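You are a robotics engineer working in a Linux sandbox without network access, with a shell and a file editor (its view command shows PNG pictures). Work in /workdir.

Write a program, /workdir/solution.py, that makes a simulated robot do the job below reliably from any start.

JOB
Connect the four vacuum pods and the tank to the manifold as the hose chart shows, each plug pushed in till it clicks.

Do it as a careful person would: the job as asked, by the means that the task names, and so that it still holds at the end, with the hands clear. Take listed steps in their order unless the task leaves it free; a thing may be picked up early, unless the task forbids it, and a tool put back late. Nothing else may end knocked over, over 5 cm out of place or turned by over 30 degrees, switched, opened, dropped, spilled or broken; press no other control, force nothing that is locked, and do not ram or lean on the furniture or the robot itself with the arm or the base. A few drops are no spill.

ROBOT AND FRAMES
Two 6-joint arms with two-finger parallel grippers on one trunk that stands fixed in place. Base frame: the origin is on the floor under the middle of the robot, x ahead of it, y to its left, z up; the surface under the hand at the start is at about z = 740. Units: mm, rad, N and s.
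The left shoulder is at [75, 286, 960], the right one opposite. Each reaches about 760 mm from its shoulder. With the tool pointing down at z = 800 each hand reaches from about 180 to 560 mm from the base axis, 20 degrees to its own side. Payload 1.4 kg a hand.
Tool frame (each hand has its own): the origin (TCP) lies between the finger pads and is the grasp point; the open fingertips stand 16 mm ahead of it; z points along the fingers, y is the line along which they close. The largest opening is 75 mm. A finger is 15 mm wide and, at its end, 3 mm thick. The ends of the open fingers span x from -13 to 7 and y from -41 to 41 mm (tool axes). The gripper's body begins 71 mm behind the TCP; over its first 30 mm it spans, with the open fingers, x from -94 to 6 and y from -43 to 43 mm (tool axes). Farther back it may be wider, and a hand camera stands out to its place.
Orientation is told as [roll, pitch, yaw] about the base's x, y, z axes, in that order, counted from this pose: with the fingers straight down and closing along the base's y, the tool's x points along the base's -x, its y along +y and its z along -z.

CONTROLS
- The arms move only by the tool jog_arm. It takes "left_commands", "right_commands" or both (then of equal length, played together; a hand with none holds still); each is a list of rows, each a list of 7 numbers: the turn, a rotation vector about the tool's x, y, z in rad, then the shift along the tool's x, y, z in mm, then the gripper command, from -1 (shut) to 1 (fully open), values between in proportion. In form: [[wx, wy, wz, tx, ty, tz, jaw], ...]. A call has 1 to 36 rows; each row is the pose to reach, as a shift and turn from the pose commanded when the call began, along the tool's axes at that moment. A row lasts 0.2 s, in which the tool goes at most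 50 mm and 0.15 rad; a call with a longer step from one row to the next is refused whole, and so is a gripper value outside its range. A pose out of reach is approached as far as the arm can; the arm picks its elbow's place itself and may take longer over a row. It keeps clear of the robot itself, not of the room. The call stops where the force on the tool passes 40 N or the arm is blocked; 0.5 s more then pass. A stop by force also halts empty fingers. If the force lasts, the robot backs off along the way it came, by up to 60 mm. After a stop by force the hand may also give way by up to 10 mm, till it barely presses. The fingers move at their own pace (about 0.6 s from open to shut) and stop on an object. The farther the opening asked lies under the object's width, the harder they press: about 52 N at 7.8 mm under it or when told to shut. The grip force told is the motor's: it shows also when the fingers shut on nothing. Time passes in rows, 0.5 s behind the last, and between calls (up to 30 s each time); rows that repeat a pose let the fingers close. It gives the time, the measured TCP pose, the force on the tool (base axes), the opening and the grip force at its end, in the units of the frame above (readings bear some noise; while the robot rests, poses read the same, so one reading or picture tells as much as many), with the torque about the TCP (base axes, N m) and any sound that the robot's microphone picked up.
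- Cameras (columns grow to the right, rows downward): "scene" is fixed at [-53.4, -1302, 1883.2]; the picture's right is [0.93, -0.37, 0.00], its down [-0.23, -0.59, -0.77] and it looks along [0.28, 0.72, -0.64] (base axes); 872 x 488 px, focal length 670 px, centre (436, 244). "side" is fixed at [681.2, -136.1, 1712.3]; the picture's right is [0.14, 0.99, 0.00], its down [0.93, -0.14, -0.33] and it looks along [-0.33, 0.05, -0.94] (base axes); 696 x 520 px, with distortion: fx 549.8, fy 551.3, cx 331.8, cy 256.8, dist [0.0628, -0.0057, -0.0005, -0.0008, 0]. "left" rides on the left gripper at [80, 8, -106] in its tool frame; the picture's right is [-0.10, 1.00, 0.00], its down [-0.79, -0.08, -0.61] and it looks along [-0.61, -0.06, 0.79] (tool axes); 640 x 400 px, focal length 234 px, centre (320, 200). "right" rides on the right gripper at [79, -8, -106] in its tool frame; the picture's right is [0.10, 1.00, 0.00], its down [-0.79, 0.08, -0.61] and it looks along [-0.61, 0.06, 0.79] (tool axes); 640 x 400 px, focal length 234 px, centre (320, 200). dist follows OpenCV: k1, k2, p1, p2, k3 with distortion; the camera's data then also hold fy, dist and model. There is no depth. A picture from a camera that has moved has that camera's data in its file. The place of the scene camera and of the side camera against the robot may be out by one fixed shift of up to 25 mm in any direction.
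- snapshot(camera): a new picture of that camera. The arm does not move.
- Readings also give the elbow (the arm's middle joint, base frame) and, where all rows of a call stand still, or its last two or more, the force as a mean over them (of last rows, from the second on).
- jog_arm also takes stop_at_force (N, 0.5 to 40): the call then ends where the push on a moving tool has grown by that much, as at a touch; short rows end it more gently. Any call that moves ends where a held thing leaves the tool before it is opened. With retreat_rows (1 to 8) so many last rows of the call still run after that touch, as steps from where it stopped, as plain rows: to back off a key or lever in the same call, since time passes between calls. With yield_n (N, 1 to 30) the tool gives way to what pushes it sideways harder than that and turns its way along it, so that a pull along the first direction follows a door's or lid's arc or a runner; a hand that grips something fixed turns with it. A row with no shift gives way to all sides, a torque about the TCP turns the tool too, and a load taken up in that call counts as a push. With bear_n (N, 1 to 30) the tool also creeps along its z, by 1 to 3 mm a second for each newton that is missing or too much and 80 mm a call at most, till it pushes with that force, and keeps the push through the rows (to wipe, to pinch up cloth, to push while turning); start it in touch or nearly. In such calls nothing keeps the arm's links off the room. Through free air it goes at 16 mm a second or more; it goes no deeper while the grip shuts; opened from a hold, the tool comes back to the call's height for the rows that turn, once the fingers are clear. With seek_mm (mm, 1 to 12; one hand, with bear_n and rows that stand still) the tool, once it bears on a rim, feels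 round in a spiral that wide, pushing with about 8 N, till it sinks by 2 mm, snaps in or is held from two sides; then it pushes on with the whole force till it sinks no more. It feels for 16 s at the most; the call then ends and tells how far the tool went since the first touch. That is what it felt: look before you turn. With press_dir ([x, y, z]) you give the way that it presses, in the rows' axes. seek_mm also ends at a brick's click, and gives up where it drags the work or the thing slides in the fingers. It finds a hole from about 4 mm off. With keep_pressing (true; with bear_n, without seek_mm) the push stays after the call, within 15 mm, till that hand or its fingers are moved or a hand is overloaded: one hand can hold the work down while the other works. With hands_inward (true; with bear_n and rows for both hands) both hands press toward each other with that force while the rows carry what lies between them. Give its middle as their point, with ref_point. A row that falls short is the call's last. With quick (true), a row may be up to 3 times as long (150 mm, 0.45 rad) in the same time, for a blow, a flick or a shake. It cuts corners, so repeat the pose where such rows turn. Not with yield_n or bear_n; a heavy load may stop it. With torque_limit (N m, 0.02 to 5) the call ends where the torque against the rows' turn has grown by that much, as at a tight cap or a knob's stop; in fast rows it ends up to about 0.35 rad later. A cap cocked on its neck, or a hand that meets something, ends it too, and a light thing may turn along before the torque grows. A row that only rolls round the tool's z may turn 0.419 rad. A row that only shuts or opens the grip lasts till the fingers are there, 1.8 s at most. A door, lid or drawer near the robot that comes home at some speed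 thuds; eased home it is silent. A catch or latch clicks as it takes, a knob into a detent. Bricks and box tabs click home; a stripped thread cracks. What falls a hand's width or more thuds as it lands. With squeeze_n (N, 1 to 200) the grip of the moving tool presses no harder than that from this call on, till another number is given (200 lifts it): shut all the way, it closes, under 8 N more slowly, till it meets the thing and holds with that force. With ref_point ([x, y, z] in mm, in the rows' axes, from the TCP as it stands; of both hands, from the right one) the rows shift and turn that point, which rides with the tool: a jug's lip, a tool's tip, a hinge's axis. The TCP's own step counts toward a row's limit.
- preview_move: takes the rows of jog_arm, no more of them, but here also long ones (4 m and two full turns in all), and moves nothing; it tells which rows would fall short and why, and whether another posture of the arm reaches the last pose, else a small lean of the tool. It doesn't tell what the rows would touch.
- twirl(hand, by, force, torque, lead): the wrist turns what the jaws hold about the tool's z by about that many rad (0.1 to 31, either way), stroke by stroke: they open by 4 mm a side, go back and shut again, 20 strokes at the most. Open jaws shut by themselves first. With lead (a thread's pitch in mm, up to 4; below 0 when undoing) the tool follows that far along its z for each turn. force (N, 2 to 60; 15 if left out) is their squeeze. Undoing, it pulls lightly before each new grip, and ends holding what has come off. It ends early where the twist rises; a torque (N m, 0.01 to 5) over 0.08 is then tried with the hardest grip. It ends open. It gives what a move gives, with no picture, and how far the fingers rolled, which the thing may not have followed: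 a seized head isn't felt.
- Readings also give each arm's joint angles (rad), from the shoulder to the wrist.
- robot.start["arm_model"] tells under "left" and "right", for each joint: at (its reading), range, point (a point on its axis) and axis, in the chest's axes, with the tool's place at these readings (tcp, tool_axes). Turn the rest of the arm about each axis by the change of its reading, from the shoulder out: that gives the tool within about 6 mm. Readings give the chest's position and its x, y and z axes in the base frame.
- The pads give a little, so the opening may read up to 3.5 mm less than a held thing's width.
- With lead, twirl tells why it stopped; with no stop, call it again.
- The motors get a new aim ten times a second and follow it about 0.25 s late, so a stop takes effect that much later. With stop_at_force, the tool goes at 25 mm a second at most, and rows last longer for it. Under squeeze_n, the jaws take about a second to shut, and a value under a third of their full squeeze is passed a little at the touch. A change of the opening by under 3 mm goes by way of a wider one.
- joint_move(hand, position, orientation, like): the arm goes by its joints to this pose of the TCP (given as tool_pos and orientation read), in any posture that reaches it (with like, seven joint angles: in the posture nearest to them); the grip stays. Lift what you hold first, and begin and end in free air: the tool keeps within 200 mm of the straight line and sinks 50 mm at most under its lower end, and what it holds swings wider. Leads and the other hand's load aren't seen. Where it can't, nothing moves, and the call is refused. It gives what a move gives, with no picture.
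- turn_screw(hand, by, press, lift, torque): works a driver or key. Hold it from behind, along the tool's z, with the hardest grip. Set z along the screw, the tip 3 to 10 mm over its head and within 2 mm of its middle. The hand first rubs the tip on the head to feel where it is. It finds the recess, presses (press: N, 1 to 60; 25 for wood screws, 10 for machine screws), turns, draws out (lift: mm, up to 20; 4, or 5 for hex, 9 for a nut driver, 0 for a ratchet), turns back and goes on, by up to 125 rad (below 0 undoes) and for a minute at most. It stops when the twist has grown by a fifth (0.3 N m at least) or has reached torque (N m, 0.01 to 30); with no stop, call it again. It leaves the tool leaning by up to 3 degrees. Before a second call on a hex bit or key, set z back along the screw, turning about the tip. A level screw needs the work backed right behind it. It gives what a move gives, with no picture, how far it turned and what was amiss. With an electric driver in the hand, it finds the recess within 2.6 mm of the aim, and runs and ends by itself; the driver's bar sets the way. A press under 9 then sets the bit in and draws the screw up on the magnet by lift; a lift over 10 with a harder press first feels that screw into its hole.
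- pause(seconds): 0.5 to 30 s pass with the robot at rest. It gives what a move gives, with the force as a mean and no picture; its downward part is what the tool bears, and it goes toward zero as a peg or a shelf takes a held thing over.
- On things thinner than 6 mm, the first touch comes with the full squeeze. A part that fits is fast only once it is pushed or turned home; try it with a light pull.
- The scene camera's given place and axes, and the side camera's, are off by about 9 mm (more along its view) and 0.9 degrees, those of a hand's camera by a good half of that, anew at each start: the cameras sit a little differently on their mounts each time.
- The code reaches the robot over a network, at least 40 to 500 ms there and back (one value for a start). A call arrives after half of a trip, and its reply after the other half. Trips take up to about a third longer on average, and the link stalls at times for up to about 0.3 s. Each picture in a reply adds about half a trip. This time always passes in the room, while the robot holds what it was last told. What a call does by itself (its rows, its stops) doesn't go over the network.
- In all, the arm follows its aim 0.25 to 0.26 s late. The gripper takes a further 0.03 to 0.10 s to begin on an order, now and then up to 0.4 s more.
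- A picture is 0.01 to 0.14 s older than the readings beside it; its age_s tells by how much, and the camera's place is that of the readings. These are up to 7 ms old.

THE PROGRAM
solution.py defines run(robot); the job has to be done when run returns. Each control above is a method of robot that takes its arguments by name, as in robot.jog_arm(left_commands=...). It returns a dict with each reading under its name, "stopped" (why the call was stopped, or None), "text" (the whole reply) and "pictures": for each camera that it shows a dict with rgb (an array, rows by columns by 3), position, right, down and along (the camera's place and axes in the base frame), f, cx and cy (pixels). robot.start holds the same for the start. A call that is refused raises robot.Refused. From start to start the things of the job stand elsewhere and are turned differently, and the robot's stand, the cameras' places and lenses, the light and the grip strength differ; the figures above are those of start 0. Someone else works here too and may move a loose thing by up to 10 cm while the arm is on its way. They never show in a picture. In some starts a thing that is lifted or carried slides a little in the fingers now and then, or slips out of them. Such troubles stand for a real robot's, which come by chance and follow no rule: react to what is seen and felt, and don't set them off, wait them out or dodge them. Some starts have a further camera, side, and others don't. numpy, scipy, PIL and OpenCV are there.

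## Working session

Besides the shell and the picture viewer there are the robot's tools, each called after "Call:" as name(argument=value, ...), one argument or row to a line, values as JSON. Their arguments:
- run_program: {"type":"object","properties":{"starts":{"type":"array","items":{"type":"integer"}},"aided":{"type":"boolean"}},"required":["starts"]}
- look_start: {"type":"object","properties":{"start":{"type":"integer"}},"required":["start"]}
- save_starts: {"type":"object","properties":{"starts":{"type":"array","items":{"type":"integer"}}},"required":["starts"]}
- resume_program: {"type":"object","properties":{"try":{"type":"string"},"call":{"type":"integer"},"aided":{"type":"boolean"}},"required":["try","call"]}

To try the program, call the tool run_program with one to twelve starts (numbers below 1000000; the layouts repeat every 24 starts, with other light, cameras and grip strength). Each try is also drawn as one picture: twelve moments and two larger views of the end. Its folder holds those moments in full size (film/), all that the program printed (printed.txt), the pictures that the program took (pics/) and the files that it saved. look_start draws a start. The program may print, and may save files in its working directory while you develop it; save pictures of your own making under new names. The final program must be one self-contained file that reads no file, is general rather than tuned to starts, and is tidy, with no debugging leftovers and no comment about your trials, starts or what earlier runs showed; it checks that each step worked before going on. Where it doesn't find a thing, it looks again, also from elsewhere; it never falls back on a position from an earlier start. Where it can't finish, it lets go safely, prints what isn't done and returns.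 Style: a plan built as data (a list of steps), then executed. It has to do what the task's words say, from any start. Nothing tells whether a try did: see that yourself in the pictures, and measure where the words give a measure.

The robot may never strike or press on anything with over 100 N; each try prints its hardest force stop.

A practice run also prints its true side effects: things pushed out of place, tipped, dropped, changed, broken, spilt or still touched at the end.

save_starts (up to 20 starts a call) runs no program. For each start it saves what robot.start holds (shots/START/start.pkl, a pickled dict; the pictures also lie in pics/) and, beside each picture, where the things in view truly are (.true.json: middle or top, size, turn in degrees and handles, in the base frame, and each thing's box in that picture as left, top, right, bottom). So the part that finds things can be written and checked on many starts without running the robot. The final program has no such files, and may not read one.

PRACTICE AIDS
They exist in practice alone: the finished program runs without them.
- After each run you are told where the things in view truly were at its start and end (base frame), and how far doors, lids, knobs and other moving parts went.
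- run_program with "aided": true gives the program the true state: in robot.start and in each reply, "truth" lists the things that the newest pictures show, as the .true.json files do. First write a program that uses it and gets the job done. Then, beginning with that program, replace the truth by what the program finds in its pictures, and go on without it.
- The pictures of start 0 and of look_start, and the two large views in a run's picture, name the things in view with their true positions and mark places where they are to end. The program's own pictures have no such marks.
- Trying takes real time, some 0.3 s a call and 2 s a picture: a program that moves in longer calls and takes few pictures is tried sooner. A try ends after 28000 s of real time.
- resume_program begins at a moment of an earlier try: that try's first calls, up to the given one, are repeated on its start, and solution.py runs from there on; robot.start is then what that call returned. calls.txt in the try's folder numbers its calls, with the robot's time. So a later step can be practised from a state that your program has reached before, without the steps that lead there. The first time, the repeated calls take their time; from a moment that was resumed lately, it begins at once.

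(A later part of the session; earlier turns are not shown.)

```bash
cd /workdir && cat src/d_map.py src/e_plug.py src/f_chart.py
```

```text
# ---------------------------------------------------------------- the fixtures and the arms' errors

# The ports from the robot's left to its right, as they stand and as the chart draws them,
# with their places along the row.
PORTS = {"POD 1": 320, "POD 2": 215, "A": 90, "B": 45, "C": 0, "D": -45, "IN": -90,
         "POD 3": -195, "POD 4": -295, "TANK": -395}
MANIFOLD = ("A", "B", "C", "D", "IN")
PORT_HEIGHT = TABLE + 31


class Map:
    """Kalman filter over each arm's errors and the place of the row of ports.

    An arm has 18 states: fixed joint offsets, joint offsets that wander with the posture,
    and the shift and turn of the camera on its mount. The row has three: x, y and yaw.
    """

    BASE = {"right": 0, "left": 18}
    WANDER = 0.004

    def __init__(self):
        arm = [0.03] * 6 + [self.WANDER] * 6 + [3.5, 3.5, 7] + [0.01] * 3
        self.state = np.r_[np.zeros(36), 500, 0, 0]
        self.cov = np.diag(np.square(arm + arm + [80, 200, 0.03]))
        self.last_posture = {}
        self.row_found = False
        self.filled = set()

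    @property
    def open_ports(self):
        return [name for name in PORTS if name not in self.filled]

    @property
    def yaw(self):
        return self.state[38]

    @property
    def inward(self):
        return heading(self.yaw)

    def depth(self, point):
        """How far a point lies beyond the line of the ports."""
        return (point - self.port("C")) @ self.inward

    def port(self, name):
        return self.ports([name])[0]

    def ports(self, names, state=None):
        x, y, yaw = (self.state if state is None else state)[36:]
        return [x, y, PORT_HEIGHT] + np.outer([PORTS[name] for name in names], heading(yaw + np.pi / 2))

    def offsets(self, side):
        base = self.BASE[side]
        return self.state[base:base + 6] + self.state[base + 6:base + 12]

    def moved(self, side, q):
        """Lets the wandering offsets fade by how far the arm went since its last picture."""
        way = np.linalg.norm(q - self.last_posture.get(side, q))
        self.last_posture[side] = q
        keep, part = 0.93 * np.exp(-way / 1.5), np.arange(6) + self.BASE[side] + 6
        self.state[part] *= keep
        self.cov[part] *= keep
        self.cov[:, part] *= keep
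        self.cov[part, part] += (1 - keep ** 2) * self.WANDER ** 2

    def place(self, view, state):
        """Sets the view's pose; returns how the camera's shift and turn depend on the state."""
        arm, base = view.arm, self.BASE[view.arm.side]
        errors = state[base:base + 18]
        view.tool_place, view.tool_axes, jacobian = arm.chain.solve(view.q + errors[:6] + errors[6:12])
        lever = view.tool_axes @ (arm.camera_place + arm.camera_axes @ errors[12:15])
        view.place, view.axes = view.tool_place + lever, view.tool_axes @ turn(errors[15:]) @ arm.camera_axes
        jacobian[:3] += np.cross(jacobian[3:].T, lever).T
        slope = np.zeros((6, len(state)))
        slope[:, base:base + 12] = np.hstack([jacobian, jacobian])
        slope[:3, base + 12:base + 15] = view.tool_axes @ arm.camera_axes
        slope[3:, base + 15:base + 18] = view.tool_axes
        return slope

    @staticmethod
    def pixel_slopes(view, camera_slope, points):
        """How the points' pixels depend on the state through the camera, and on the points."""
        local = (points - view.place) @ view.axes
        by_point = np.array([view.focus / max(z, 1) * np.array([[1, 0, -x / z], [0, 1, -y / z]]) @ view.axes.T
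                             for x, y, z in local])
        by_state = [a @ (np.cross(p - view.place, camera_slope[3:].T).T - camera_slope[:3]) for a, p in zip(by_point, points)]
        return np.array(by_state), by_point

    def predict_ports(self, view, state, names):
        camera_slope = self.place(view, state)
        points = self.ports(names, state)
        slopes, by_point = self.pixel_slopes(view, camera_slope, points)
        slopes[:, :, 36:38] = by_point[:, :, :2]
        slopes[:, :, 38] = np.einsum("kij,kj->ki", by_point, np.cross(UP, points - [*state[36:38], 0]))
        return view.project(points), slopes

    def predict_tips(self, view, state):
        camera_slope = self.place(view, state)
        base = self.BASE[view.arm.side]
        camera_slope[:, base:base + 12] = 0
        return view.project(view.fingertips()), self.pixel_slopes(view, camera_slope, view.fingertips())[0]

    def update(self, predict, pixels, noise, state):
        """Takes in measured pixels, iterating from a first guess of the state."""
        for _ in range(5):
            expected, slopes = predict(state)
            slopes = slopes.reshape(-1, len(state))
            spread = slopes @ self.cov @ slopes.T + np.diag(np.repeat(noise, 2) ** 2)
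            gain = np.linalg.solve(spread, slopes @ self.cov).T
            state = self.state + gain @ ((pixels - expected).ravel() + slopes @ (state - self.state))
        cov = self.cov - gain @ spread @ gain.T
        self.state, self.cov = state, (cov + cov.T) / 2

    def see_fingertips(self, views):
        """Finds how the camera sits against the fingers."""
        self.place(views[-1], self.state)
        tips = find_fingertips(views)
        if tips is not None:
            self.update(lambda state: self.predict_tips(views[-1], state), tips, [0.35, 0.35], self.state)
        return tips is not None

    def match(self, view, state, names, holes, first):
        """Grows one pairing of a port and a hole into the likeliest set of pairings."""
        expected, slopes = self.predict_ports(view, state, names)
        expected = expected + slopes @ (self.state - state)
        slopes = slopes.reshape(-1, len(state))
        cov = slopes @ self.cov @ slopes.T + np.eye(len(slopes)) * (0.8 if self.row_found else 2.0) ** 2
        pairs, total, count = [], 0.0, len(names)
        while True:
            blocks = cov.reshape(count, 2, count, 2)[range(count), :, range(count)] + 1e-6 * np.eye(2)
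            miss = holes - expected[:, None]
            misfit = np.einsum("khi,kij,khj->kh", miss, np.linalg.inv(blocks), miss)
            gain = 8 - 0.5 * np.log(np.abs(np.linalg.det(blocks)))[:, None] - 0.5 * misfit
            gain[misfit > 16] = -np.inf
            for port, hole in pairs:
                gain[port], gain[:, hole] = -np.inf, -np.inf
            port, hole = np.unravel_index(gain.argmax(), gain.shape) if pairs else first
            if gain[port, hole] == -np.inf:
                return total, pairs
            pairs.append((port, hole))
            total += gain[port, hole]
            link = cov[:, 2 * port:2 * port + 2] @ np.linalg.inv(blocks[port])
            expected = expected + (link @ miss[port, hole]).reshape(-1, 2)
            cov = cov - link @ cov[2 * port:2 * port + 2]

    def see(self, view, names):
        """Places a new view, with the help of those named open ports that show; returns their names."""
        self.moved(view.arm.side, view.q)
        self.place(view, self.state)
        view.mask_gripper()
        seen = self.see_ports(view, names) if names else []
        self.place(view, self.state)
        return seen

    def see_ports(self, view, names):
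        face, inward = self.port("C"), self.inward
        holes = find_holes(view, face, inward, (1.0,) if self.row_found else (0.8, 1.0, 1.25))
        if not len(holes):
            return []
        points = view.on_plane(holes, face, UP)
        expected = view.project(self.ports(names))
        guesses = []
        for port, hole in np.ndindex(len(names), len(holes)):
            state = self.state.copy()
            if self.row_found and np.linalg.norm(expected[port] - holes[hole]) > 70:
                continue
            if not self.row_found:
                if not 300 < points[hole, 0] < 750:
                    continue
                state[36:38] += (points[hole] - self.port(names[port]))[:2]
            guesses.append((*self.match(view, state, names, holes, (port, hole)), state))
        guesses.sort(key=lambda guess: -guess[0])
        if not guesses or len(guesses[0][1]) < (1 if self.row_found else 6):
            return []
        score, pairs, state = guesses[0]
        rivals = [other for other, other_pairs, _ in guesses if other_pairs and not set(other_pairs) & set(pairs)]
        if score < max(rivals, default=-1.0) + 3:
            return []
        seen = [names[port] for port, _ in pairs]
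        ranges = np.linalg.norm(self.ports(seen, state) - view.place, axis=1)
        self.update(lambda guess: self.predict_ports(view, guess, seen), holes[[hole for _, hole in pairs]],
                    0.25 + 0.3 * view.focus / ranges, state)
        self.row_found = True
        return seen


# ---------------------------------------------------------------- plugs

PLUG = np.array([13.2, 7.05, 7.05])  # half sizes of a plug's body; its x points along the pin
PIN_TIP = 22.8
FERRULE = 5.4  # radius of the metal cone behind the body
ROUNDING = 2.0
LYING = TABLE + 7.4
HOSE_LEVEL = TABLE + 5
HOSE_LENGTH = 480.0
CREDIBLE = 0.57  # a bare hose is seldom more like a plug than this
CORNERS = np.array([(x, y, z) for x in (-1, 1) for y in (-1, 1) for z in (-1, 1)]) * (PLUG - ROUNDING)
# Points by which a plug is known: on its flanks and ends, along body and ferrule, and where its hose may run.
RIM = np.array([(x, y, 0) for y in (-5, 5) for x in (-10, -5, 0, 5, 10)] + [(x, y, 0) for x in (11.2, -11.2) for y in (-4.5, 0, 4.5)])
RIM_NORMALS = np.repeat([(0, -1, 0), (0, 1, 0), (1, 0, 0), (-1, 0, 0)], [5, 5, 3, 3], axis=0)
SPINE = np.array([(x, 0, 3) for x in (-8, -4, 0, 4, 8, -16.5, -18.5)])
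TRAIL = np.array([(x, y, -2) for y in np.linspace(-16, 16, 9) for x in (-28, -35, -42)])
KINKS = np.linspace(-1.6, 1.6, 13)
ROOTS = np.array([[[(-21 - way * np.cos(kink + curl * way), aside + way * np.sin(kink + curl * way), -1.5) for way in range(4, 25, 5)]
                   for curl in (-0.018, 0, 0.018) for aside in (-2.5, 0, 2.5)] for kink in KINKS])


class Plug(namedtuple("Plug", "colour place axes fit")):
    """A plug's pose, and the part of its outline that the pictures bear out."""

    @property
    def yaw(self):
        return np.arctan2(self.axes[1, 0], self.axes[0, 0])

    @property
    def dip(self):
        return -np.arcsin(self.axes[2, 0])

    @property
    def tip(self):
        return self.at([PIN_TIP, 0, 0])

    def at(self, offsets):
        return self.place + offsets @ self.axes.T


class Piece(Plug):
    """A short piece of a hose; its x points along the hose toward the end in question."""


def outline(eye, place, axes):
    """Points along a plug's outline as seen from the eye, and the outward normals there."""
    corners, sight = place + CORNERS @ axes.T, unit(place - eye)
    across = unit(np.cross(sight, [0.3, 0.5, 0.8]))
    local = (corners - eye) @ np.array([across, np.cross(sight, across), sight]).T
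    hull = corners[cv2.convexHull((1000 * local[:, :2] / local[:, 2:]).astype(np.float32), returnPoints=False).ravel()]
    points, normals = [], []
    for a, b in zip(hull, np.roll(hull, -1, axis=0)):
        normal = np.cross(unit(a - eye), b - a)
        count = int(np.linalg.norm(normal) / 1.2) + 1
        normal = unit(normal + 1e-9) * np.sign(normal @ (a - place))
        points.append(a + np.outer((np.arange(count) + 0.5) / count, b - a) + ROUNDING * normal)
        normals.append(np.tile(normal, (count, 1)))
    points, normals = np.vstack(points), np.vstack(normals)
    rear = place - PLUG[0] * axes[:, 0]
    behind, aside, above = (eye - rear) @ axes
    if behind > 0:
        return points, normals
    # Seen from behind, the ferrule hides a part of the outline, and its rim takes that part's place.
    ferrule = rear - np.outer([0, 4, 8, 12], axes[:, 0])
    free = np.linalg.norm(np.cross(points[:, None] - ferrule, sight), axis=2).min(1) > FERRULE + 0.5
    arc = np.arctan2(above, aside) + np.linspace(-1, 1, 10)
    radial = np.c_[0 * arc, np.cos(arc), np.sin(arc)] @ axes.T
    inward = unit(np.cross(np.cross(axes[:, 0], radial), sight))
    return np.vstack([points[free], rear + FERRULE * radial]), np.vstack([normals[free], -inward * np.sign(inward @ axes[:, 0])[:, None]])


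def edge_offsets(view, colour, points, normals, span):
    """How far outward the colour's edge lies from each outline point, and whether it shows."""
    steps = np.linspace(-span, span, 25)
    share = view.at(view.share(colour), points[:, None] + normals[:, None] * steps[:, None])
    crossing = (share[:, :-1] >= 0.5) & (share[:, 1:] < 0.5)
    rows = np.arange(len(points))
    nearest = np.argmin(np.where(crossing, np.abs(steps[:-1] + steps[1:]), np.inf), axis=1)
    found = crossing[rows, nearest]
    inner, outer = share[rows, nearest], share[rows, nearest + 1]
    offsets = steps[nearest] + (steps[1] - steps[0]) * (inner - 0.5) / np.where(found, inner - outer, 1)
    return np.where(found, offsets, 0), found, np.isfinite(share[:, 12])


def fit_plug(views, guess, spread, spans=(7, 6, 4, 3, 2.5, 2, 2, 2)):
    """Fits a plug's outline to the views, as placed for the last of them.

    `spread` tells how far the guess may be out: shift and turn in the guess's own axes.
    Further unknowns are the blur's widening of the outline and a shift of each earlier view.
    """
    weights = np.r_[spread, 0.3, [1.0] * 3 * (len(views) - 1)] ** -2.0
    unknown = np.zeros(len(weights))
    for span in spans:
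        place, axes = guess.place + guess.axes @ unknown[:3], guess.axes @ turn(unknown[3:6])
        normal, gradient, agreed, shown = np.diag(weights), -weights * unknown, 0, 0
        for k, view in enumerate(reversed(views)):
            shift = slice(4 + 3 * k, 7 + 3 * k)
            centre = place + (unknown[shift] if k else 0)
            pixel = np.linalg.norm(centre - view.place) / view.focus
            points, normals = outline(view.place, centre, axes)
            offsets, found, visible = edge_offsets(view, guess.colour, points + normals * pixel * unknown[6], normals, span)
            slopes = np.zeros((len(points), len(unknown)))
            slopes[:, :3], slopes[:, 3:6] = normals @ guess.axes, np.cross(points - centre, normals) @ guess.axes
            slopes[:, 6] = pixel
            if k:
                slopes[:, shift] = normals
            trust = found / (1 + (offsets / (span / 5)) ** 2) / (span / 3 * max(pixel, 0.7)) ** 2
            normal += slopes.T @ (slopes * trust[:, None])
            gradient += slopes.T @ (trust * offsets)
            agreed += np.sum(found & (np.abs(offsets) < max(0.8, 0.8 * pixel)))
            shown += max(visible.sum(), 20)
        unknown += np.linalg.solve(normal, gradient)
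    return Plug(guess.colour, guess.place + guess.axes @ unknown[:3], guess.axes @ turn(unknown[3:6]), agreed / shown)


def fit_lying(high, low, plug):
    """Fits a plug to two views. Its hose or another one may hold it off the bench, all of it or its rear end."""
    sight = (high.place - plug.place) / (high.place - plug.place)[2]
    fits = []
    for height, dip in ((0, 0), (6, 0), (12, 0), (3, 0.2), (5, 0.35), (7, 0.5)):
        guess = plug._replace(place=plug.place + height * sight, axes=plug.axes @ euler(0, dip, 0))
        fit = fit_plug([high, low], guess, [10, 10, 4, 0.2, 0.04 + 0.1 * dip, 0.2])
        fits.append((fit.fit - 0.005 * abs(fit.place[2] - LYING - PLUG[0] * dip) - 0.08 * (dip > 0), fit))
    return max(fits, key=lambda fit: fit[0])[1]


def fit_rear(view, held):
    """Shifts a held plug, which shows from behind, so that its ferrule's rim fits the view."""
    arc = np.linspace(0, np.pi, 14)
    rim = np.c_[0 * arc, np.cos(arc), np.sin(arc)]
    pale = np.minimum(view.rgb.min(2), 0.4) if held.colour == "black" else (1 - view.saturation) * np.minimum(3.3 * view.value, 0.4)
    spread = np.array([3.0, 0.5, 1.3])
    grid = np.stack(np.meshgrid(*[np.linspace(-1, 1, n) for n in (13, 5, 13)]), -1).reshape(-1, 3) * spread
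    best = np.zeros(3)
    for reach, width in ((4.5, 0.9), (1.5, 0.7), (0.6, 0.6), (0.2, 0.6)):
        trials = best + reach * grid
        inner, outer = (view.in_hand(pale, held.at(trials[:, None] + radius * rim - [PLUG[0], 0, 0]))
                        for radius in (FERRULE - width, FERRULE + width))
        steps = np.nan_to_num((inner - outer) / (inner + outer + 0.3)).mean(1)
        score = steps / max(steps.max(), 0.03) - 0.04 * np.log1p((trials / spread) ** 2).sum(1)
        best = trials[score.argmax()]
    return held._replace(place=held.at(best), fit=steps[score.argmax()])


def fit_nose(views, held):
    """Pitches a held plug about its rear end, till its nose is at the first edge beyond its top face."""
    rear, eye = held.at([-PLUG[0], 0, 0]), views[-1].eye
    over = unit(np.cross(unit((held.place - eye) @ held.axes) * [1, 0, 1], [0, 1, 0]))
    nose = np.outer(np.linspace(-4, 4, 7), [0, 1, 0]) + (PLUG - ROUNDING) * [1, 0, 1] + ROUNDING * over + [PLUG[0], 0, 0]
    over = held.axes @ over
    pitches = np.radians(np.arange(-25, 25, 0.25))
    turns = held.axes @ Rotation.from_rotvec(np.outer(-pitches, [0, 1, 0])).as_matrix()
    lines = rear + nose @ turns.transpose(0, 2, 1)
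    top = (unit(lines[:, 3] - eye) - unit(held.at(PLUG * [-1, 0, 1]) - eye)) @ over > 0.0165
    pitches, turns, lines = pitches[top], turns[top], lines[top]
    before, beyond = (np.array([view.in_hand(view.rgb, lines + side * 0.7 * over) for view in views]) for side in (-1, 1))
    changes = np.median((beyond - before) / (np.linalg.norm(beyond + before, axis=-1, keepdims=True) + 0.5), axis=2)
    shading = np.clip(np.median(changes[:, :16], axis=1, keepdims=True), -0.025, 0.025)
    steps = np.sqrt(np.mean(np.sum((changes - shading) ** 2, axis=2), axis=0))
    earlier = np.r_[np.zeros(12), np.maximum.accumulate(steps)[:-12]]
    best = np.argmax(np.log(steps + 0.02) - 1.5 * np.log(np.maximum(earlier, 0.025)) - 0.4 * np.log1p((pitches / 0.06) ** 2))
    return Plug(held.colour, rear + PLUG[0] * turns[best, :, 0], turns[best], min(held.fit, steps[best]))


def fit_held(views, held):
    """The pose, in the tool's frame, of the plug between the fingers, from the views since it last slid."""
    fits = [fit_rear(view, held) for view in views]
    sights = [unit(fit.at([-PLUG[0], 0, 0]) - views[-1].eye) for fit in fits]
    same = [k for k, sight in enumerate(sights) if np.linalg.norm(sight - sights[-1]) < 0.003]
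    rear = fits[-1]._replace(place=np.mean([fits[k].place for k in same], axis=0))
    return fit_nose([views[k] for k in same], rear)._replace(fit=rear.fit)


def hose_shows(views, colour, points, yaws):
    """How well a hose through each point, running at its yaw, fits the views: 1 at best."""
    sides = np.stack([-np.sin(yaws), np.cos(yaws), 0 * yaws], -1)[..., None, :] * np.array([-8.5, -2, 0, 2, 8.5])[:, None]
    ridges = [view.at(view.ink(colour), points[..., None, :] + sides) @ [-0.5, 0.3, 0.4, 0.3, -0.5] for view in views]
    ridge = np.maximum(np.nan_to_num(np.fmax.reduce(ridges), nan=0.03), 0)
    return ridge / (ridge + 0.08)


def follow_hose(views, plug, length, step=8.0):
    """The likeliest course of a plug's hose as rows of x, y, z, yaw and how well it shows."""
    bends = np.array([-0.22, -0.08, 0, 0.08, 0.22])
    start = plug.place - (PLUG[0] + 7) * plug.axes[:, 0]
    paths, scores = np.r_[start[:2], HOSE_LEVEL, plug.yaw + np.pi, 0][None, None], np.zeros(1)
    for _ in range(int(length / step)):
        yaws, scores = (paths[:, -1, 3:4] + bends).ravel(), (scores[:, None] - 3 * bends ** 2).ravel()
        paths = np.repeat(paths, len(bends), axis=0)
        ends = paths[:, -1, :3] + step * np.c_[np.cos(yaws), np.sin(yaws), 0 * yaws]
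        shows = hose_shows(views, plug.colour, ends, yaws)
        order = np.argsort(-scores - shows)
        best = order[np.sort(np.unique(np.c_[ends[order] // 3, yaws[order] // 0.2], axis=0, return_index=True)[1])[:150]]
        paths, scores = np.concatenate([paths, np.c_[ends, yaws, shows][:, None]], axis=1)[best], (scores + shows)[best]
    return paths[0, 1:]


def find_hose(view, piece):
    """The piece of hose that lies nearest to where one was expected, or None."""
    aside, yaws = (grid.ravel() for grid in np.meshgrid(np.arange(-40.0, 41), piece.yaw + np.linspace(-0.5, 0.5, 11)))
    middles = np.r_[piece.place[:2], HOSE_LEVEL] + np.outer(aside, piece.axes[:, 1])
    points = middles[:, None] + np.c_[np.cos(yaws), np.sin(yaws), 0 * yaws][:, None] * np.linspace(-16, 16, 7)[:, None]
    shows = hose_shows([view], piece.colour, points, np.repeat(yaws[:, None], 7, axis=1)).mean(1)
    best = np.argmax(shows - 0.005 * np.abs(aside))
    return Piece(piece.colour, np.r_[middles[best, :2], LYING], euler(0, 0, yaws[best]), shows[best]) if shows[best] > 0.4 else None


def likeness(view, colour, places, yaw):
    """How like the view a plug at each place, pointing at this yaw, would be: about 0.8 at best."""
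    axes, sights = euler(0, 0, yaw), unit(places - view.place)[:, None]
    normals = RIM_NORMALS @ axes.T
    far = np.sum(normals * sights, axis=2, keepdims=True)  # far edges show at the top, near ones at the bottom
    rim, normals = RIM @ axes.T + 5 * np.sign(far) * UP, unit(normals - far * sights)
    offsets = [rim, rim + 5.5 * normals, *(np.tile(part @ axes.T, (len(places), 1, 1)) for part in (SPINE, TRAIL))]
    seen = np.nan_to_num(view.at(view.layers(colour), places[:, None] + np.hstack(offsets)), nan=-1.0).transpose(2, 0, 1)
    inside, outside, body, ferrule, trail = np.split(seen, np.cumsum([len(RIM), len(RIM), 5, 2]), axis=2)
    level = np.maximum(np.sort(body[0])[:, -2, None], 1.5 * FAINT[colour])

    def step(inner, outer):
        """By how much the colour falls off; where something else is in the way, that tells little."""
        fall = np.clip((inner[0] - np.maximum(outer[0], 0)) / level, -0.3, 0.85)
        return fall + np.maximum(inner[1], np.abs(outer[1])) * (0.4 - fall) * np.where(fall > 0.4, 0.5, 1)

    right, left, nose, shoulders = (part.mean(1) for part in np.split(step(inside, outside), [5, 10, 13], axis=1))
    rays = np.split(trail, 9, axis=2)
    hose = np.max([step(rays[k], [np.maximum(rays[k - 2][0], rays[k + 2][0]), 0]).mean(1) for k in range(2, 7)], axis=0)
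    rear = np.maximum(shoulders, step(body[..., :1], ferrule).max(1))
    parts = [np.minimum(right, left), (right + left) / 2, nose, rear, step(body, [0, 0]).mean(1), hose]
    return np.dot([0.12, 0.32, 0.28, 0.1, 0.08, 0.1], parts) - 0.04 * (colour == "black")  # shadows are black too


def rooted(view, plug):
    """How plainly a hose leaves from the plug's rear end, from 0 to 1."""
    ink, others = np.moveaxis(view.at(view.layers(plug.colour), plug.at(ROOTS)), -1, 0)
    shows = np.nan_to_num(np.maximum(np.minimum(ink / FAINT[plug.colour], 1), 0.3 * others), nan=0.3)
    return np.max(0.75 * shows.mean(2) + 0.25 * shows.min(2) - 0.15 * np.abs(KINKS)[:, None])


def spot_plugs(view, colour, wanted, expected):
    """The likeliest plugs of a colour that lie on the bench, at places for which `wanted` holds."""
    grid = np.stack(np.meshgrid(np.arange(162.0, 600, 4), np.arange(-600.0, 600, 4), [LYING]), -1)[:, :, 0]
    inked = cv2.blur(np.nan_to_num(view.at(view.ink(colour), grid)), (3, 3)) > 0.75 * FAINT[colour]
    places = grid[inked & (np.linalg.norm(grid - view.place, axis=2) < 480)]
    places = places[wanted(places)]
    if not len(places):
        return []
    yaws = np.arange(-9, 9) * np.pi / 9
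    scores = np.array([likeness(view, colour, places, yaw) for yaw in yaws])
    if expected:
        scores -= 0.15 * np.sin(yaws - expected.yaw)[:, None] ** 2
    plugs = []
    while scores.max() > 0.38 and len(plugs) < 3:
        yaw, place = (values[k] for values, k in zip((yaws, places), np.unravel_index(scores.argmax(), scores.shape)))
        scores[:, np.linalg.norm(places - place, axis=1) < 30] = 0
        near = place + list(product(range(-3, 4), range(-3, 4), [0]))
        ways = []
        for flip in (0, np.pi):
            fine = {trial: likeness(view, colour, near, trial) for trial in yaw + flip + np.linspace(-0.24, 0.24, 7)}
            best = max(fine, key=lambda trial: fine[trial].max())
            ways.append(Plug(colour, near[fine[best].argmax()], euler(0, 0, best), fine[best].max()))
        roots = np.array([rooted(view, way) for way in ways])
        fits = np.array([way.fit for way in ways])
        # Where a hose leaves from both ends, this is more likely a part of the hose.
        plugs.append(ways[np.argmax(fits + roots)]._replace(fit=fits.max() - 0.2 * max(roots.min() - 0.2, 0)))
    return plugs


def crowding(views, colour, points):
    """The part of the points at which all views show a hose of another colour; mere shadows don't count."""
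    return np.any([np.fmin.reduce([view.at(view.share(other), points) for view in views]) > (0.85 if other == "black" else 0.6)
                   for other in COLOURS if other != colour], axis=0).mean()


def clutter(views, plug):
    """The part of the fingers' room on and beside a plug that other hoses take up."""
    room = np.array([[(x, y, 12 if abs(y) < 8 else 4) for y in range(-18, 19, 2)] for x in range(-14, 9, 2)])
    return crowding(views, plug.colour, np.r_[plug.place[:2], TABLE] + room @ euler(0, 0, plug.yaw).T)


def snared(view, held):
    """Whether the top of a held plug fails to show, as when another hose is caught between the fingers."""
    top = held.at(np.array([[(x, y, PLUG[2]) for x in np.linspace(-12, 4, 7)] for y in np.linspace(-5.5, 5.5, 12)]))
    hue, saturation, value = cv2.split(cv2.cvtColor(np.nan_to_num(view.in_hand(view.rgb, top)), cv2.COLOR_RGB2HSV))
    if held.colour == "black":
        foreign = (saturation > 0.4) & (saturation * value > 0.05)
    else:
        astray = np.abs(wrap(np.radians(hue - HUES[held.colour])))
        foreign = saturation * np.cos(np.minimum(1.5 * astray, np.pi)) < 0.7 * FAINT[held.colour]
    return np.sort(foreign.mean(0))[2] > 0.2
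# ---------------------------------------------------------------- the hose chart


def read_chart(view):
    """Counts the readings of the chart: the colours of the ten lines, in the order of PORTS.

    A cut just under the drawn fixtures crosses every line once, so all cuts are tried.
    """
    readings = Counter()
    height, width = view.value.shape
    for slope in np.arange(-24, 25, 1.5):
        rgb = cv2.warpAffine(view.rgb, cv2.getRotationMatrix2D((width / 2, height / 4), slope, 1), (width, height * 2 // 3))
        rgb = cv2.blur(rgb, (1, 2))
        paper = cv2.morphologyEx(rgb, cv2.MORPH_CLOSE, np.ones((1, 9)))
        tint = rgb / np.maximum(paper, 0.05)
        ink = 1 - tint.min(2)
        lines = (ink == cv2.dilate(ink, np.ones((1, 5)))) & (ink > 0.13) & (paper.min(2) > 0.5)
        for row in np.nonzero(lines.sum(1) >= len(PORTS))[0]:
            columns = np.nonzero(lines[row])[0][::-1]
            tints = sum(tint[row, np.clip(columns + k, 0, width - 1)] for k in (-1, 0, 1)) / 3
            hue, saturation, value = cv2.cvtColor(tints[None], cv2.COLOR_RGB2HSV)[0].T
            nearest = np.abs((hue[:, None] - [*HUES.values()] + 180) % 360 - 180).argmin(1)
            colours = np.where(saturation * value < 0.5 * (1 - value), COLOURS.index("black"), nearest)
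            for first in range(len(columns) - len(PORTS) + 1):
                found, gaps = colours[first:first + len(PORTS)], -np.diff(columns[first:first + len(PORTS)])
                inner, outer = found[2:7], np.r_[found[:2], found[7:]]
                if len(set(inner)) == len(set(outer)) == len(COLOURS) and gaps[2:6].max() < np.r_[gaps[:2], gaps[6:]].min():
                    readings[tuple(COLOURS[k] for k in found)] += 1
    return readings
```

```bash
cd /workdir && cat src/g_body.py src/h_grasp.py src/i_bench.py
```

```text
# ---------------------------------------------------------------- moving and looking

# A pose is [x, y, z, yaw, tilt, roll] of the TCP, where it truly is according to the map.


def pose_at(place, yaw=0.0, tilt=0.0, roll=0.0):
    return np.r_[place, yaw, tilt, roll]


def shifted(pose, by):
    return pose + np.r_[by, 0, 0, 0]


class Body:
    """Both arms, steered by the map's corrections to their readings."""

    def __init__(self, robot):
        self.robot, self.map = robot, Map()
        self.arms = [Arm(robot.start, side) for side in SIDES]
        self.heard = ""

    def take(self, reply):
        self.heard += str(reply.get("heard") or "")
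        for arm in self.arms:
            arm.read(reply)

    def pose(self, arm, q=None):
        """The pose of the hand, now or at these joint readings."""
        place, axes = arm.chain.pose((arm.q if q is None else q) + self.map.offsets(arm.side))
        return pose_at(place, *tool_angles(axes))

    def play(self, aims, holds=0):
        """Sends each arm through its aims; False if the robot stopped on the way."""
        aims = {arm: arm.in_steps(own) for arm, own in aims.items()}
        count = max(map(len, aims.values())) + holds
        for first in range(0, count, 36):
            parts = {arm: [own[min(k, len(own) - 1)] for k in range(first, min(first + 36, count))] for arm, own in aims.items()}
            try:
                reply = self.robot.jog_arm(**{f"{arm.side}_commands": arm.rows(part) for arm, part in parts.items()})
            except self.robot.Refused as refusal:  #D
                log("STOPPED refused", refusal)  #D
                return False  #D
            except self.robot.Refused:
                return False
            self.take(reply)
            for arm, part in parts.items():
                arm.told(part)
            halted = [arm for arm in parts if reply["stopped"] or f"{arm.side} hand out of reach" in reply["text"]]
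            if halted: log("STOPPED", reply["stopped"] or [(k, v) for k, v in reply.items() if "out of reach" in k], [self.pose(arm) for arm in aims])  #D
            for arm in halted:
                arm.aim, arm.slack = arm.q, np.zeros(6)
            if halted:
                return False
        return True

    def course(self, arm, waypoints, pace):
        """Joint readings along straight lines through the poses, slowing down at the end."""
        offsets = self.map.offsets(arm.side)
        poses = np.array([self.pose(arm), *waypoints])
        legs = np.diff(poses, axis=0)
        marks = np.r_[0, np.cumsum(np.maximum(np.linalg.norm(legs[:, :3], axis=1) / pace,
                                              np.linalg.norm(legs[:, 3:], axis=1) / 0.12) + 1e-6)]
        times = marks[-1] - np.r_[np.arange(0.4, marks[-1] - 0.2)[::-1], 0]
        postures = [arm.q + offsets]
        for time in times:
            pose = np.array([np.interp(time, marks, column) for column in poses.T])
            postures.append(arm.chain.angles(pose[:3], tool_axes(*pose[3:]), postures[-1])[0])
        return [q - offsets for q in postures[1:]]

    def travel(self, routes, pace=40.0, holds=2):
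        """Takes each arm through its poses; True if all have got to the last one."""
        moved = self.play({arm: arm.lead(self.course(arm, route, pace)) for arm, route in routes.items()}, holds)
        if max(np.linalg.norm(self.miss(arm, route[-1])) for arm, route in routes.items()) > 12: log("MISS", [(arm.side, route[-1], self.miss(arm, route[-1])) for arm, route in routes.items()])  #D
        return moved and all(np.linalg.norm(self.miss(arm, route[-1])) < 25 for arm, route in routes.items())

    def go(self, arm, *waypoints, pace=25.0, holds=1):
        return self.travel({arm: waypoints}, pace, holds)

    def miss(self, arm, pose):
        return (self.pose(arm) - pose)[:3]

    def grip(self, arm, opening):
        arm.opening = opening
        self.play({arm: [arm.aim]})
        return arm.gap

    def snapshot(self, arm):
        return View(self.robot.snapshot(camera=arm.side)["pictures"][arm.side], arm)

    def look(self, arm, ports=()):
        view = self.snapshot(arm)
        view.ports = self.map.see(view, list(ports))
        keep_view(view, self)  #D
        return view
# ---------------------------------------------------------------- ways to take a plug

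AHEAD = 12.0  # a held plug's middle lies this far before the TCP
LEAN = np.radians(35)
TANK_LEAN = np.radians(42)  # keeps the fingers' roots off the tank
FIXTURES = [(PORTS[name], half_width, height) for name, half_width, height in (
    ("POD 1", 36, 60), ("POD 2", 36, 60), ("C", 114, 60), ("POD 3", 36, 60), ("POD 4", 36, 60), ("TANK", 38, 145))]
CHEST = [((0, 0, 810), (157, 470, 36)), ((0, 0, 750), (138, 470, 50))]  # middles and half sizes; the upper part juts out
CAMERA_BOX = np.array([(x, y, z) for x in (-30, 0, 30) for y in (-22, 22) for z in (0, -21, -42)], float)
HOVER = 80.0
ROLLS = (0, 0.3, -0.3, 0.55, -0.55)


def holding(place, axes, tilt):
    """The pose of a hand that holds a plug lying so, with the fingertips just clear of the bench."""
    above = FINGERTIP[0] * abs(np.sin(tilt)) + FINGERTIP[2] * np.cos(tilt) - PLUG[2] + 1
    return pose_at(place + axes @ [-AHEAD * min(1, tilt / LEAN), 0, above], *tool_angles(axes @ tool_axes(0, tilt)))


def overhang(held):
    """How much farther ahead than it should a plug sits in the fingers."""
    return held.place @ held.axes[:, 0] - AHEAD


def hand_points(arm, pose, opening):
    levels = np.minimum(FINGER + [0, opening / 2, 0], [np.inf, PALM_HALF_WIDTH, np.inf]).reshape(-1, 4, 3)
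    finger = np.vstack([np.linspace(a, b, 5).reshape(-1, 3) for a, b in zip(levels, levels[1:])])
    points = np.vstack([finger, finger * [1, -1, 1], PALM, arm.camera_place + CAMERA_BOX @ arm.camera_axes.T])
    return pose[:3] + points @ tool_axes(*pose[3:]).T


def distance_to(boxes, points):
    middles, halves = np.array(boxes).transpose(1, 0, 2)
    return (np.abs(points[:, None] - middles) - halves).max(2).min()


def clearance(row, points):
    """How far the points keep from the robot, the fixtures, the plugs in them and what stands behind."""
    local = (points - row.port("C")) @ euler(0, 0, row.yaw) + (PORT_HEIGHT - TABLE) * UP
    boxes = [((40, y, height / 2), (40, half_width, height / 2)) for y, half_width, height in FIXTURES]
    boxes += [((-25, PORTS[name], PORT_HEIGHT - TABLE), (25, 8, 8)) for name in row.filled]
    boxes += [((330, 0, 140), (200, 900, 140))]
    return min(distance_to(boxes, local), distance_to(CHEST, points))


class Grasp(namedtuple("Grasp", "arm tilt skew roll backward")):
    """How an arm takes a plug. Where skew or roll differ from zero, the fingers turn the plug."""

    @property
    def opening(self):
        return 28 + 20 * abs(self.skew) + 8 * abs(self.roll)

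    @property
    def cost(self):
        return 5 * abs(self.skew) + 8 * abs(self.roll)

    def pose(self, plug, height=0.0):
        """The pose for taking the plug, or the one from which the fingers come down on it by that height."""
        dip = min(plug.dip, max(self.tilt, 0)) if plug.dip > 0.1 and not self.backward else 0
        axes = euler(self.roll, dip, plug.yaw + self.skew + np.pi * self.backward)
        return holding(plug.place + (height + 8 * abs(self.roll)) * axes[:, 2], axes, self.tilt)

    def suits(self, row, plug, margin):
        pose = self.pose(plug)
        return (clearance(row, hand_points(self.arm, pose, self.opening)) > margin
                and self.arm.chain.reaches(pose) and self.arm.chain.reaches(self.pose(plug, HOVER)))


def lean_for(port):
    return TANK_LEAN if port == "TANK" else LEAN


def plugging_grasps(arms, row, port):
    """The grasps with which a plug can go into the port, the plainest and nearest first."""
    place, axes = row.port(port), euler(0, 0, row.yaw)
    poses = [holding(place + axes @ offset, axes, lean_for(port)) for offset in ([-80, 0, 40], [-65, 0, 0], [35, 0, 0])]
    able = [arm for arm in arms if all(arm.chain.reaches(pose) for pose in poses)]
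    grasps = [Grasp(arm, lean_for(port), skew, roll, False)
              for arm in able for skew in (0, 0.2, -0.2, 0.42, -0.42) for roll in ROLLS[:3]]
    return sorted(grasps, key=lambda grasp: (grasp.cost, -SIDES[grasp.arm.side] * place[1]))


def moving_grasps(arms, thing):
    """The grasps with which a plug or a piece of hose can be laid elsewhere; the last ones are for those near the robot."""
    ways = [(tilt, 0, roll) for roll in ROLLS for tilt in (0.15, 0.5, -0.2)]
    if isinstance(thing, Piece):
        ways = ways[:3] + [(tilt, side * skew, 0) for tilt, skew in ((-0.2, 0.7), (-0.4, 0.7), (-0.4, 1.1)) for side in (-1, 1)]
    arms = sorted(arms, key=lambda arm: -SIDES[arm.side] * thing.place[1])
    return [Grasp(arm, *way, backward) for way in ways for backward in (False, True) for arm in arms]


def akin(grasp, thing):
    """A moving grasp, and those to fall back on if the thing lies a little differently."""
    return [grasp] + [other for other in moving_grasps([grasp.arm], thing)
                      if other.backward == grasp.backward and other.skew * grasp.skew >= 0]


def find_grasp(row, grasps, plug, margin=4.0):
    return next((grasp for grasp in grasps if grasp.suits(row, plug, margin)), None)
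# ---------------------------------------------------------------- what lies on the bench

Step = namedtuple("Step", "colour port other_port")
# What to do next for a step: take the thing in one of the grasps, then plug it in or shift it `by` x, y, z and yaw.
Move = namedtuple("Move", "cost step thing grasps by")

SHIFT_COST = 4.0
PIECE_COST = 5.0
BENCH_DEPTH = 305.0  # from the row to the near edge


def outward(step):
    """Whether the step's port is the left (1) or the right (-1) one of its hose."""
    return np.sign(PORTS[step.port] - PORTS[step.other_port])


def seated_plug(row, colour, port):
    return Plug(colour, row.port(port) - (PLUG[0] + 1.5) * row.inward, euler(0, 0, row.yaw), 1)


def loose_plugs(row, view, colour, near=None):
    """The plugs of a colour that the view shows lying on the bench."""
    seats = np.reshape([seated_plug(row, colour, port).place for port in row.filled], (-1, 3))

    def wanted(places):
        in_port = (np.linalg.norm(np.cross(seats - view.place, unit(places - view.place)[:, None]), axis=2) < 14).any(1)
        on_bench = (-BENCH_DEPTH < row.depth(places)) & (row.depth(places) < 0)
        return on_bench & ~in_port & (near is None or np.linalg.norm(places - near.place, axis=1) < 45)

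    return spot_plugs(view, colour, wanted, near)


def moved(thing, by, pivot):
    """The thing as it lies after a shift and a turn about the pivot."""
    swing = euler(0, 0, by[3])
    return thing._replace(place=pivot + by[:3] + swing @ (thing.place - pivot), axes=swing @ thing.axes)


class Bench:
    """The loose plugs that some views show, and the moves that they allow."""

    def __init__(self, row, grasps, arms, failures):
        self.row, self.grasps, self.arms, self.failures = row, grasps, arms, failures
        self.views, self.plugs = [], []

    def add(self, view, colours):
        self.views.append(view)
        self.plugs += [plug for colour in colours for plug in loose_plugs(self.row, view, colour) if plug.fit > CREDIBLE]

    def vacant(self, colour, port):
        """Whether most views show no plug of this colour in the port."""
        seat = seated_plug(self.row, colour, port)
        spines = seat.at(np.array([[(x, y, 3) for x in range(-8, 9, 4)] for y in range(-6, 7, 3)]))
        shows = np.array([np.minimum(view.at(view.ink(colour), spines) / FAINT[colour], 1).mean(1).max()
                          for view in self.views if np.linalg.norm(view.place - seat.place) < 420])
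        return np.sum(shows < 0.9) > np.sum(shows >= 0.9)

    def end(self, colour, side):
        """The left or right plug of a loose hose."""
        def leftness(plug):
            return np.sin(plug.yaw) + (plug.place[1] - self.row.port("D")[1]) / 800

        plugs = sorted((plug for plug in self.plugs if plug.colour == colour), key=lambda plug: -plug.fit)
        middles = [(leftness(plug) + leftness(plugs[0])) / 2 for plug in plugs
                   if plug.fit > 0.65 and np.linalg.norm(plug.place - plugs[0].place) > 30]
        middle = min(middles, key=abs, default=0)
        return next((plug for plug in plugs if side * (leftness(plug) - middle) > 0), None)

    def ends(self, step):
        """The plug that belongs in the step's port and the hose's other plug; None for one not seen."""
        if step.other_port not in self.row.filled:
            return self.end(step.colour, outward(step)), self.end(step.colour, -outward(step))
        other = seated_plug(self.row, step.colour, step.other_port)
        plugs = [plug for plug in self.plugs if plug.colour == step.colour and np.linalg.norm(plug.place - other.place) < HOSE_LENGTH + 50]
        return max(plugs, key=lambda plug: plug.fit, default=None), other

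    def distance(self, colour):
        """How far a loose hose lies from the row; an end that doesn't show may lie on the fixtures."""
        return np.mean([-self.row.depth(plug.place) if plug else 0 for plug in (self.end(colour, -1), self.end(colour, 1))])

    def slack_cost(self, step):
        """A plug brought near to a loose other end pushes the hose about, perhaps off the bench."""
        other, inner = self.ends(step)[1], step.port in MANIFOLD
        if step.other_port in self.row.filled:
            return 0.0
        if not other:
            return 20.0 * inner
        awkward = inner and not find_grasp(self.row, self.grasps[step.other_port], other)
        spare = max(0, 450 - np.linalg.norm(other.place - self.row.port(step.port)))
        return spare / 30 * (1 + max(0, 340 - other.place[0]) / 30) + 8 * awkward

    def trouble(self, thing):
        """The cost of what may hinder the fingers at a thing: other hoses, and whatever did so before."""
        failed = sum(type(other) is type(thing) and other.colour == thing.colour and np.linalg.norm(other.place - thing.place) < 40
                     for other in self.failures)
        held = thing.at([-4, 0, 0])
        beside = [np.cross(self.row.inward, held - self.row.port(port))[2] for port in self.row.filled]
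        under_hose = -self.row.depth(held) < 110 and min(np.abs(beside), default=np.inf) < 22
        return (80 if isinstance(thing, Piece) else 40) * clutter(self.views, thing) + 5 * failed + 6 * under_hose

    def plugging(self, step):
        """The move that takes the step's plug straight to its port, if there is one."""
        plug = self.ends(step)[0]
        grasp = plug and find_grasp(self.row, self.grasps[step.port], plug)
        if not grasp:
            return None
        cost = grasp.cost + self.trouble(plug) + self.slack_cost(step)
        return Move(cost, step, plug, [other for other in self.grasps[step.port] if other.arm is grasp.arm], None)

    def pieces(self, end, length):
        """Plain pieces of the hose behind a plug, each with its distance from the plug."""
        path = follow_hose(self.views, end, length)
        path = path[:np.cumsum(path[:, 4] - 0.25).argmax() + 1]
        return [(28 + 8.0 * k, Piece(end.colour, np.r_[path[k, :2], LYING], euler(0, 0, path[k, 3] + np.pi), 1))
                for k in range(2, len(path) - 1, 2) if path[k - 2:k + 2, 4].min() > 0.45]

    def landings(self, step, plug, hold):
        """Shifts of the hold that leave the plug lying well, each with its cost and the plug as it will lie."""
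        other = self.ends(step)[1]
        twists = (0, 0.8, -0.8) if hold is plug and abs(plug.yaw) > 2 else (0,)
        for ahead, aside, twist in product(range(-90, 301, 30), range(-150, 151, 30), twists):
            # A hose drawn aside by its end turns that way.
            by = np.r_[hold.axes @ [ahead, aside, 0], np.arctan(1.2 * aside / (220 + max(ahead, 0))) + twist]
            laid = moved(plug, by, hold.place)
            if np.hypot(ahead, aside) < 55 or laid.place[0] < 270 or self.row.depth(laid.place) > -55 or abs(laid.place[1]) > 490:
                continue
            span, old_span = (np.linalg.norm(end.place - other.place) if other else 0 for end in (laid, plug))
            if step.other_port in self.row.filled and span > max(old_span - 10, 400):
                continue
            pushing = max(-ahead, 0) * (step.other_port not in self.row.filled)
            yield abs(ahead) / 120 + abs(aside) / 70 + 2 * abs(twist) + pushing / 40, by, laid

    def shifting(self, step, limit):
        """The cheapest move, below the limit, that brings the step's plug where it can be taken."""
        plug, plain = self.ends(step)[0], [grasp for grasp in self.grasps[step.port] if not grasp.cost]
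        base = SHIFT_COST + self.slack_cost(step)
        pieces = self.pieces(plug, 180 if step.other_port in self.row.filled else 260)
        holds = [(self.trouble(plug), plug)] + [(PIECE_COST + way / 80 + self.trouble(piece), piece) for way, piece in pieces]
        best = None
        for cost, hold in sorted(holds, key=lambda hold: hold[0]):
            grasps = [grasp for grasp in moving_grasps(self.arms, hold) if base + cost < limit and grasp.suits(self.row, hold, 6)]
            landings = [(extra + self.trouble(laid) / 2, by, laid) for extra, by, laid in self.landings(step, plug, hold)] if grasps else []
            for extra, by, laid in sorted(landings, key=lambda landing: landing[0]):
                if base + cost + extra >= limit:
                    break
                grasp = find_grasp(self.row, plain, laid, 15) and find_grasp(self.row, grasps, moved(hold, by, hold.place), 8)
                if grasp:
                    limit = base + cost + extra
                    best = Move(limit, step, hold, akin(grasp, hold), by)
        return best

    def drawing(self, step, limit):
        """The cheapest move, below the limit, that draws a hose back so that its hidden plug may come to light."""
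        other = self.ends(step)[1]
        pieces = [(2 * SHIFT_COST + PIECE_COST + (HOSE_LENGTH - way) / 80 + self.trouble(piece), way, piece)
                  for way, piece in self.pieces(other, HOSE_LENGTH) if way > 200] if other else []
        for cost, way, piece in sorted(pieces, key=lambda hold: hold[0]):
            by = np.r_[min(60 + (HOSE_LENGTH - way) / 3, 140) * piece.axes[:, 0], 0]
            by[0] = np.clip(by[0], 280 - piece.place[0], -90 - self.row.depth(piece.place))
            for grasp in moving_grasps(self.arms, piece) if cost < limit else []:
                if grasp.suits(self.row, piece, 8) and grasp.suits(self.row, moved(piece, by, piece.place), 8):
                    return Move(cost, step, piece, akin(grasp, piece), by)
        return None

    def best_move(self, step, limit):
        """The cheapest move for a step, if one costs less than the limit."""
        direct = self.plugging(step)
        direct = direct if direct and direct.cost < limit else None
        limit = direct.cost if direct else limit
        if limit <= SHIFT_COST + 1:
            return direct
        return (self.ends(step)[0] and self.shifting(step, limit)) or direct or self.drawing(step, limit)

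    def resting_place(self, move, grasp):
        """Where a plug that won't go in can be put down without pushing its hose toward the edge."""
        port, yaw = self.row.port(move.step.port), wrap(move.thing.yaw)
        spots = [move.thing._replace(place=np.r_[port[:2] + [-back, aside], LYING], axes=euler(0, 0, part * yaw))
                 for part in (0.8, 0.4) for back in (70, 100) for aside in np.sign(yaw) * np.array([30, 60, 0, 90])]
        spots = [spot for spot in sorted(spots, key=lambda spot: round(self.trouble(spot))) if grasp.suits(self.row, spot, 8)]
        return (spots + [move.thing])[0]
```

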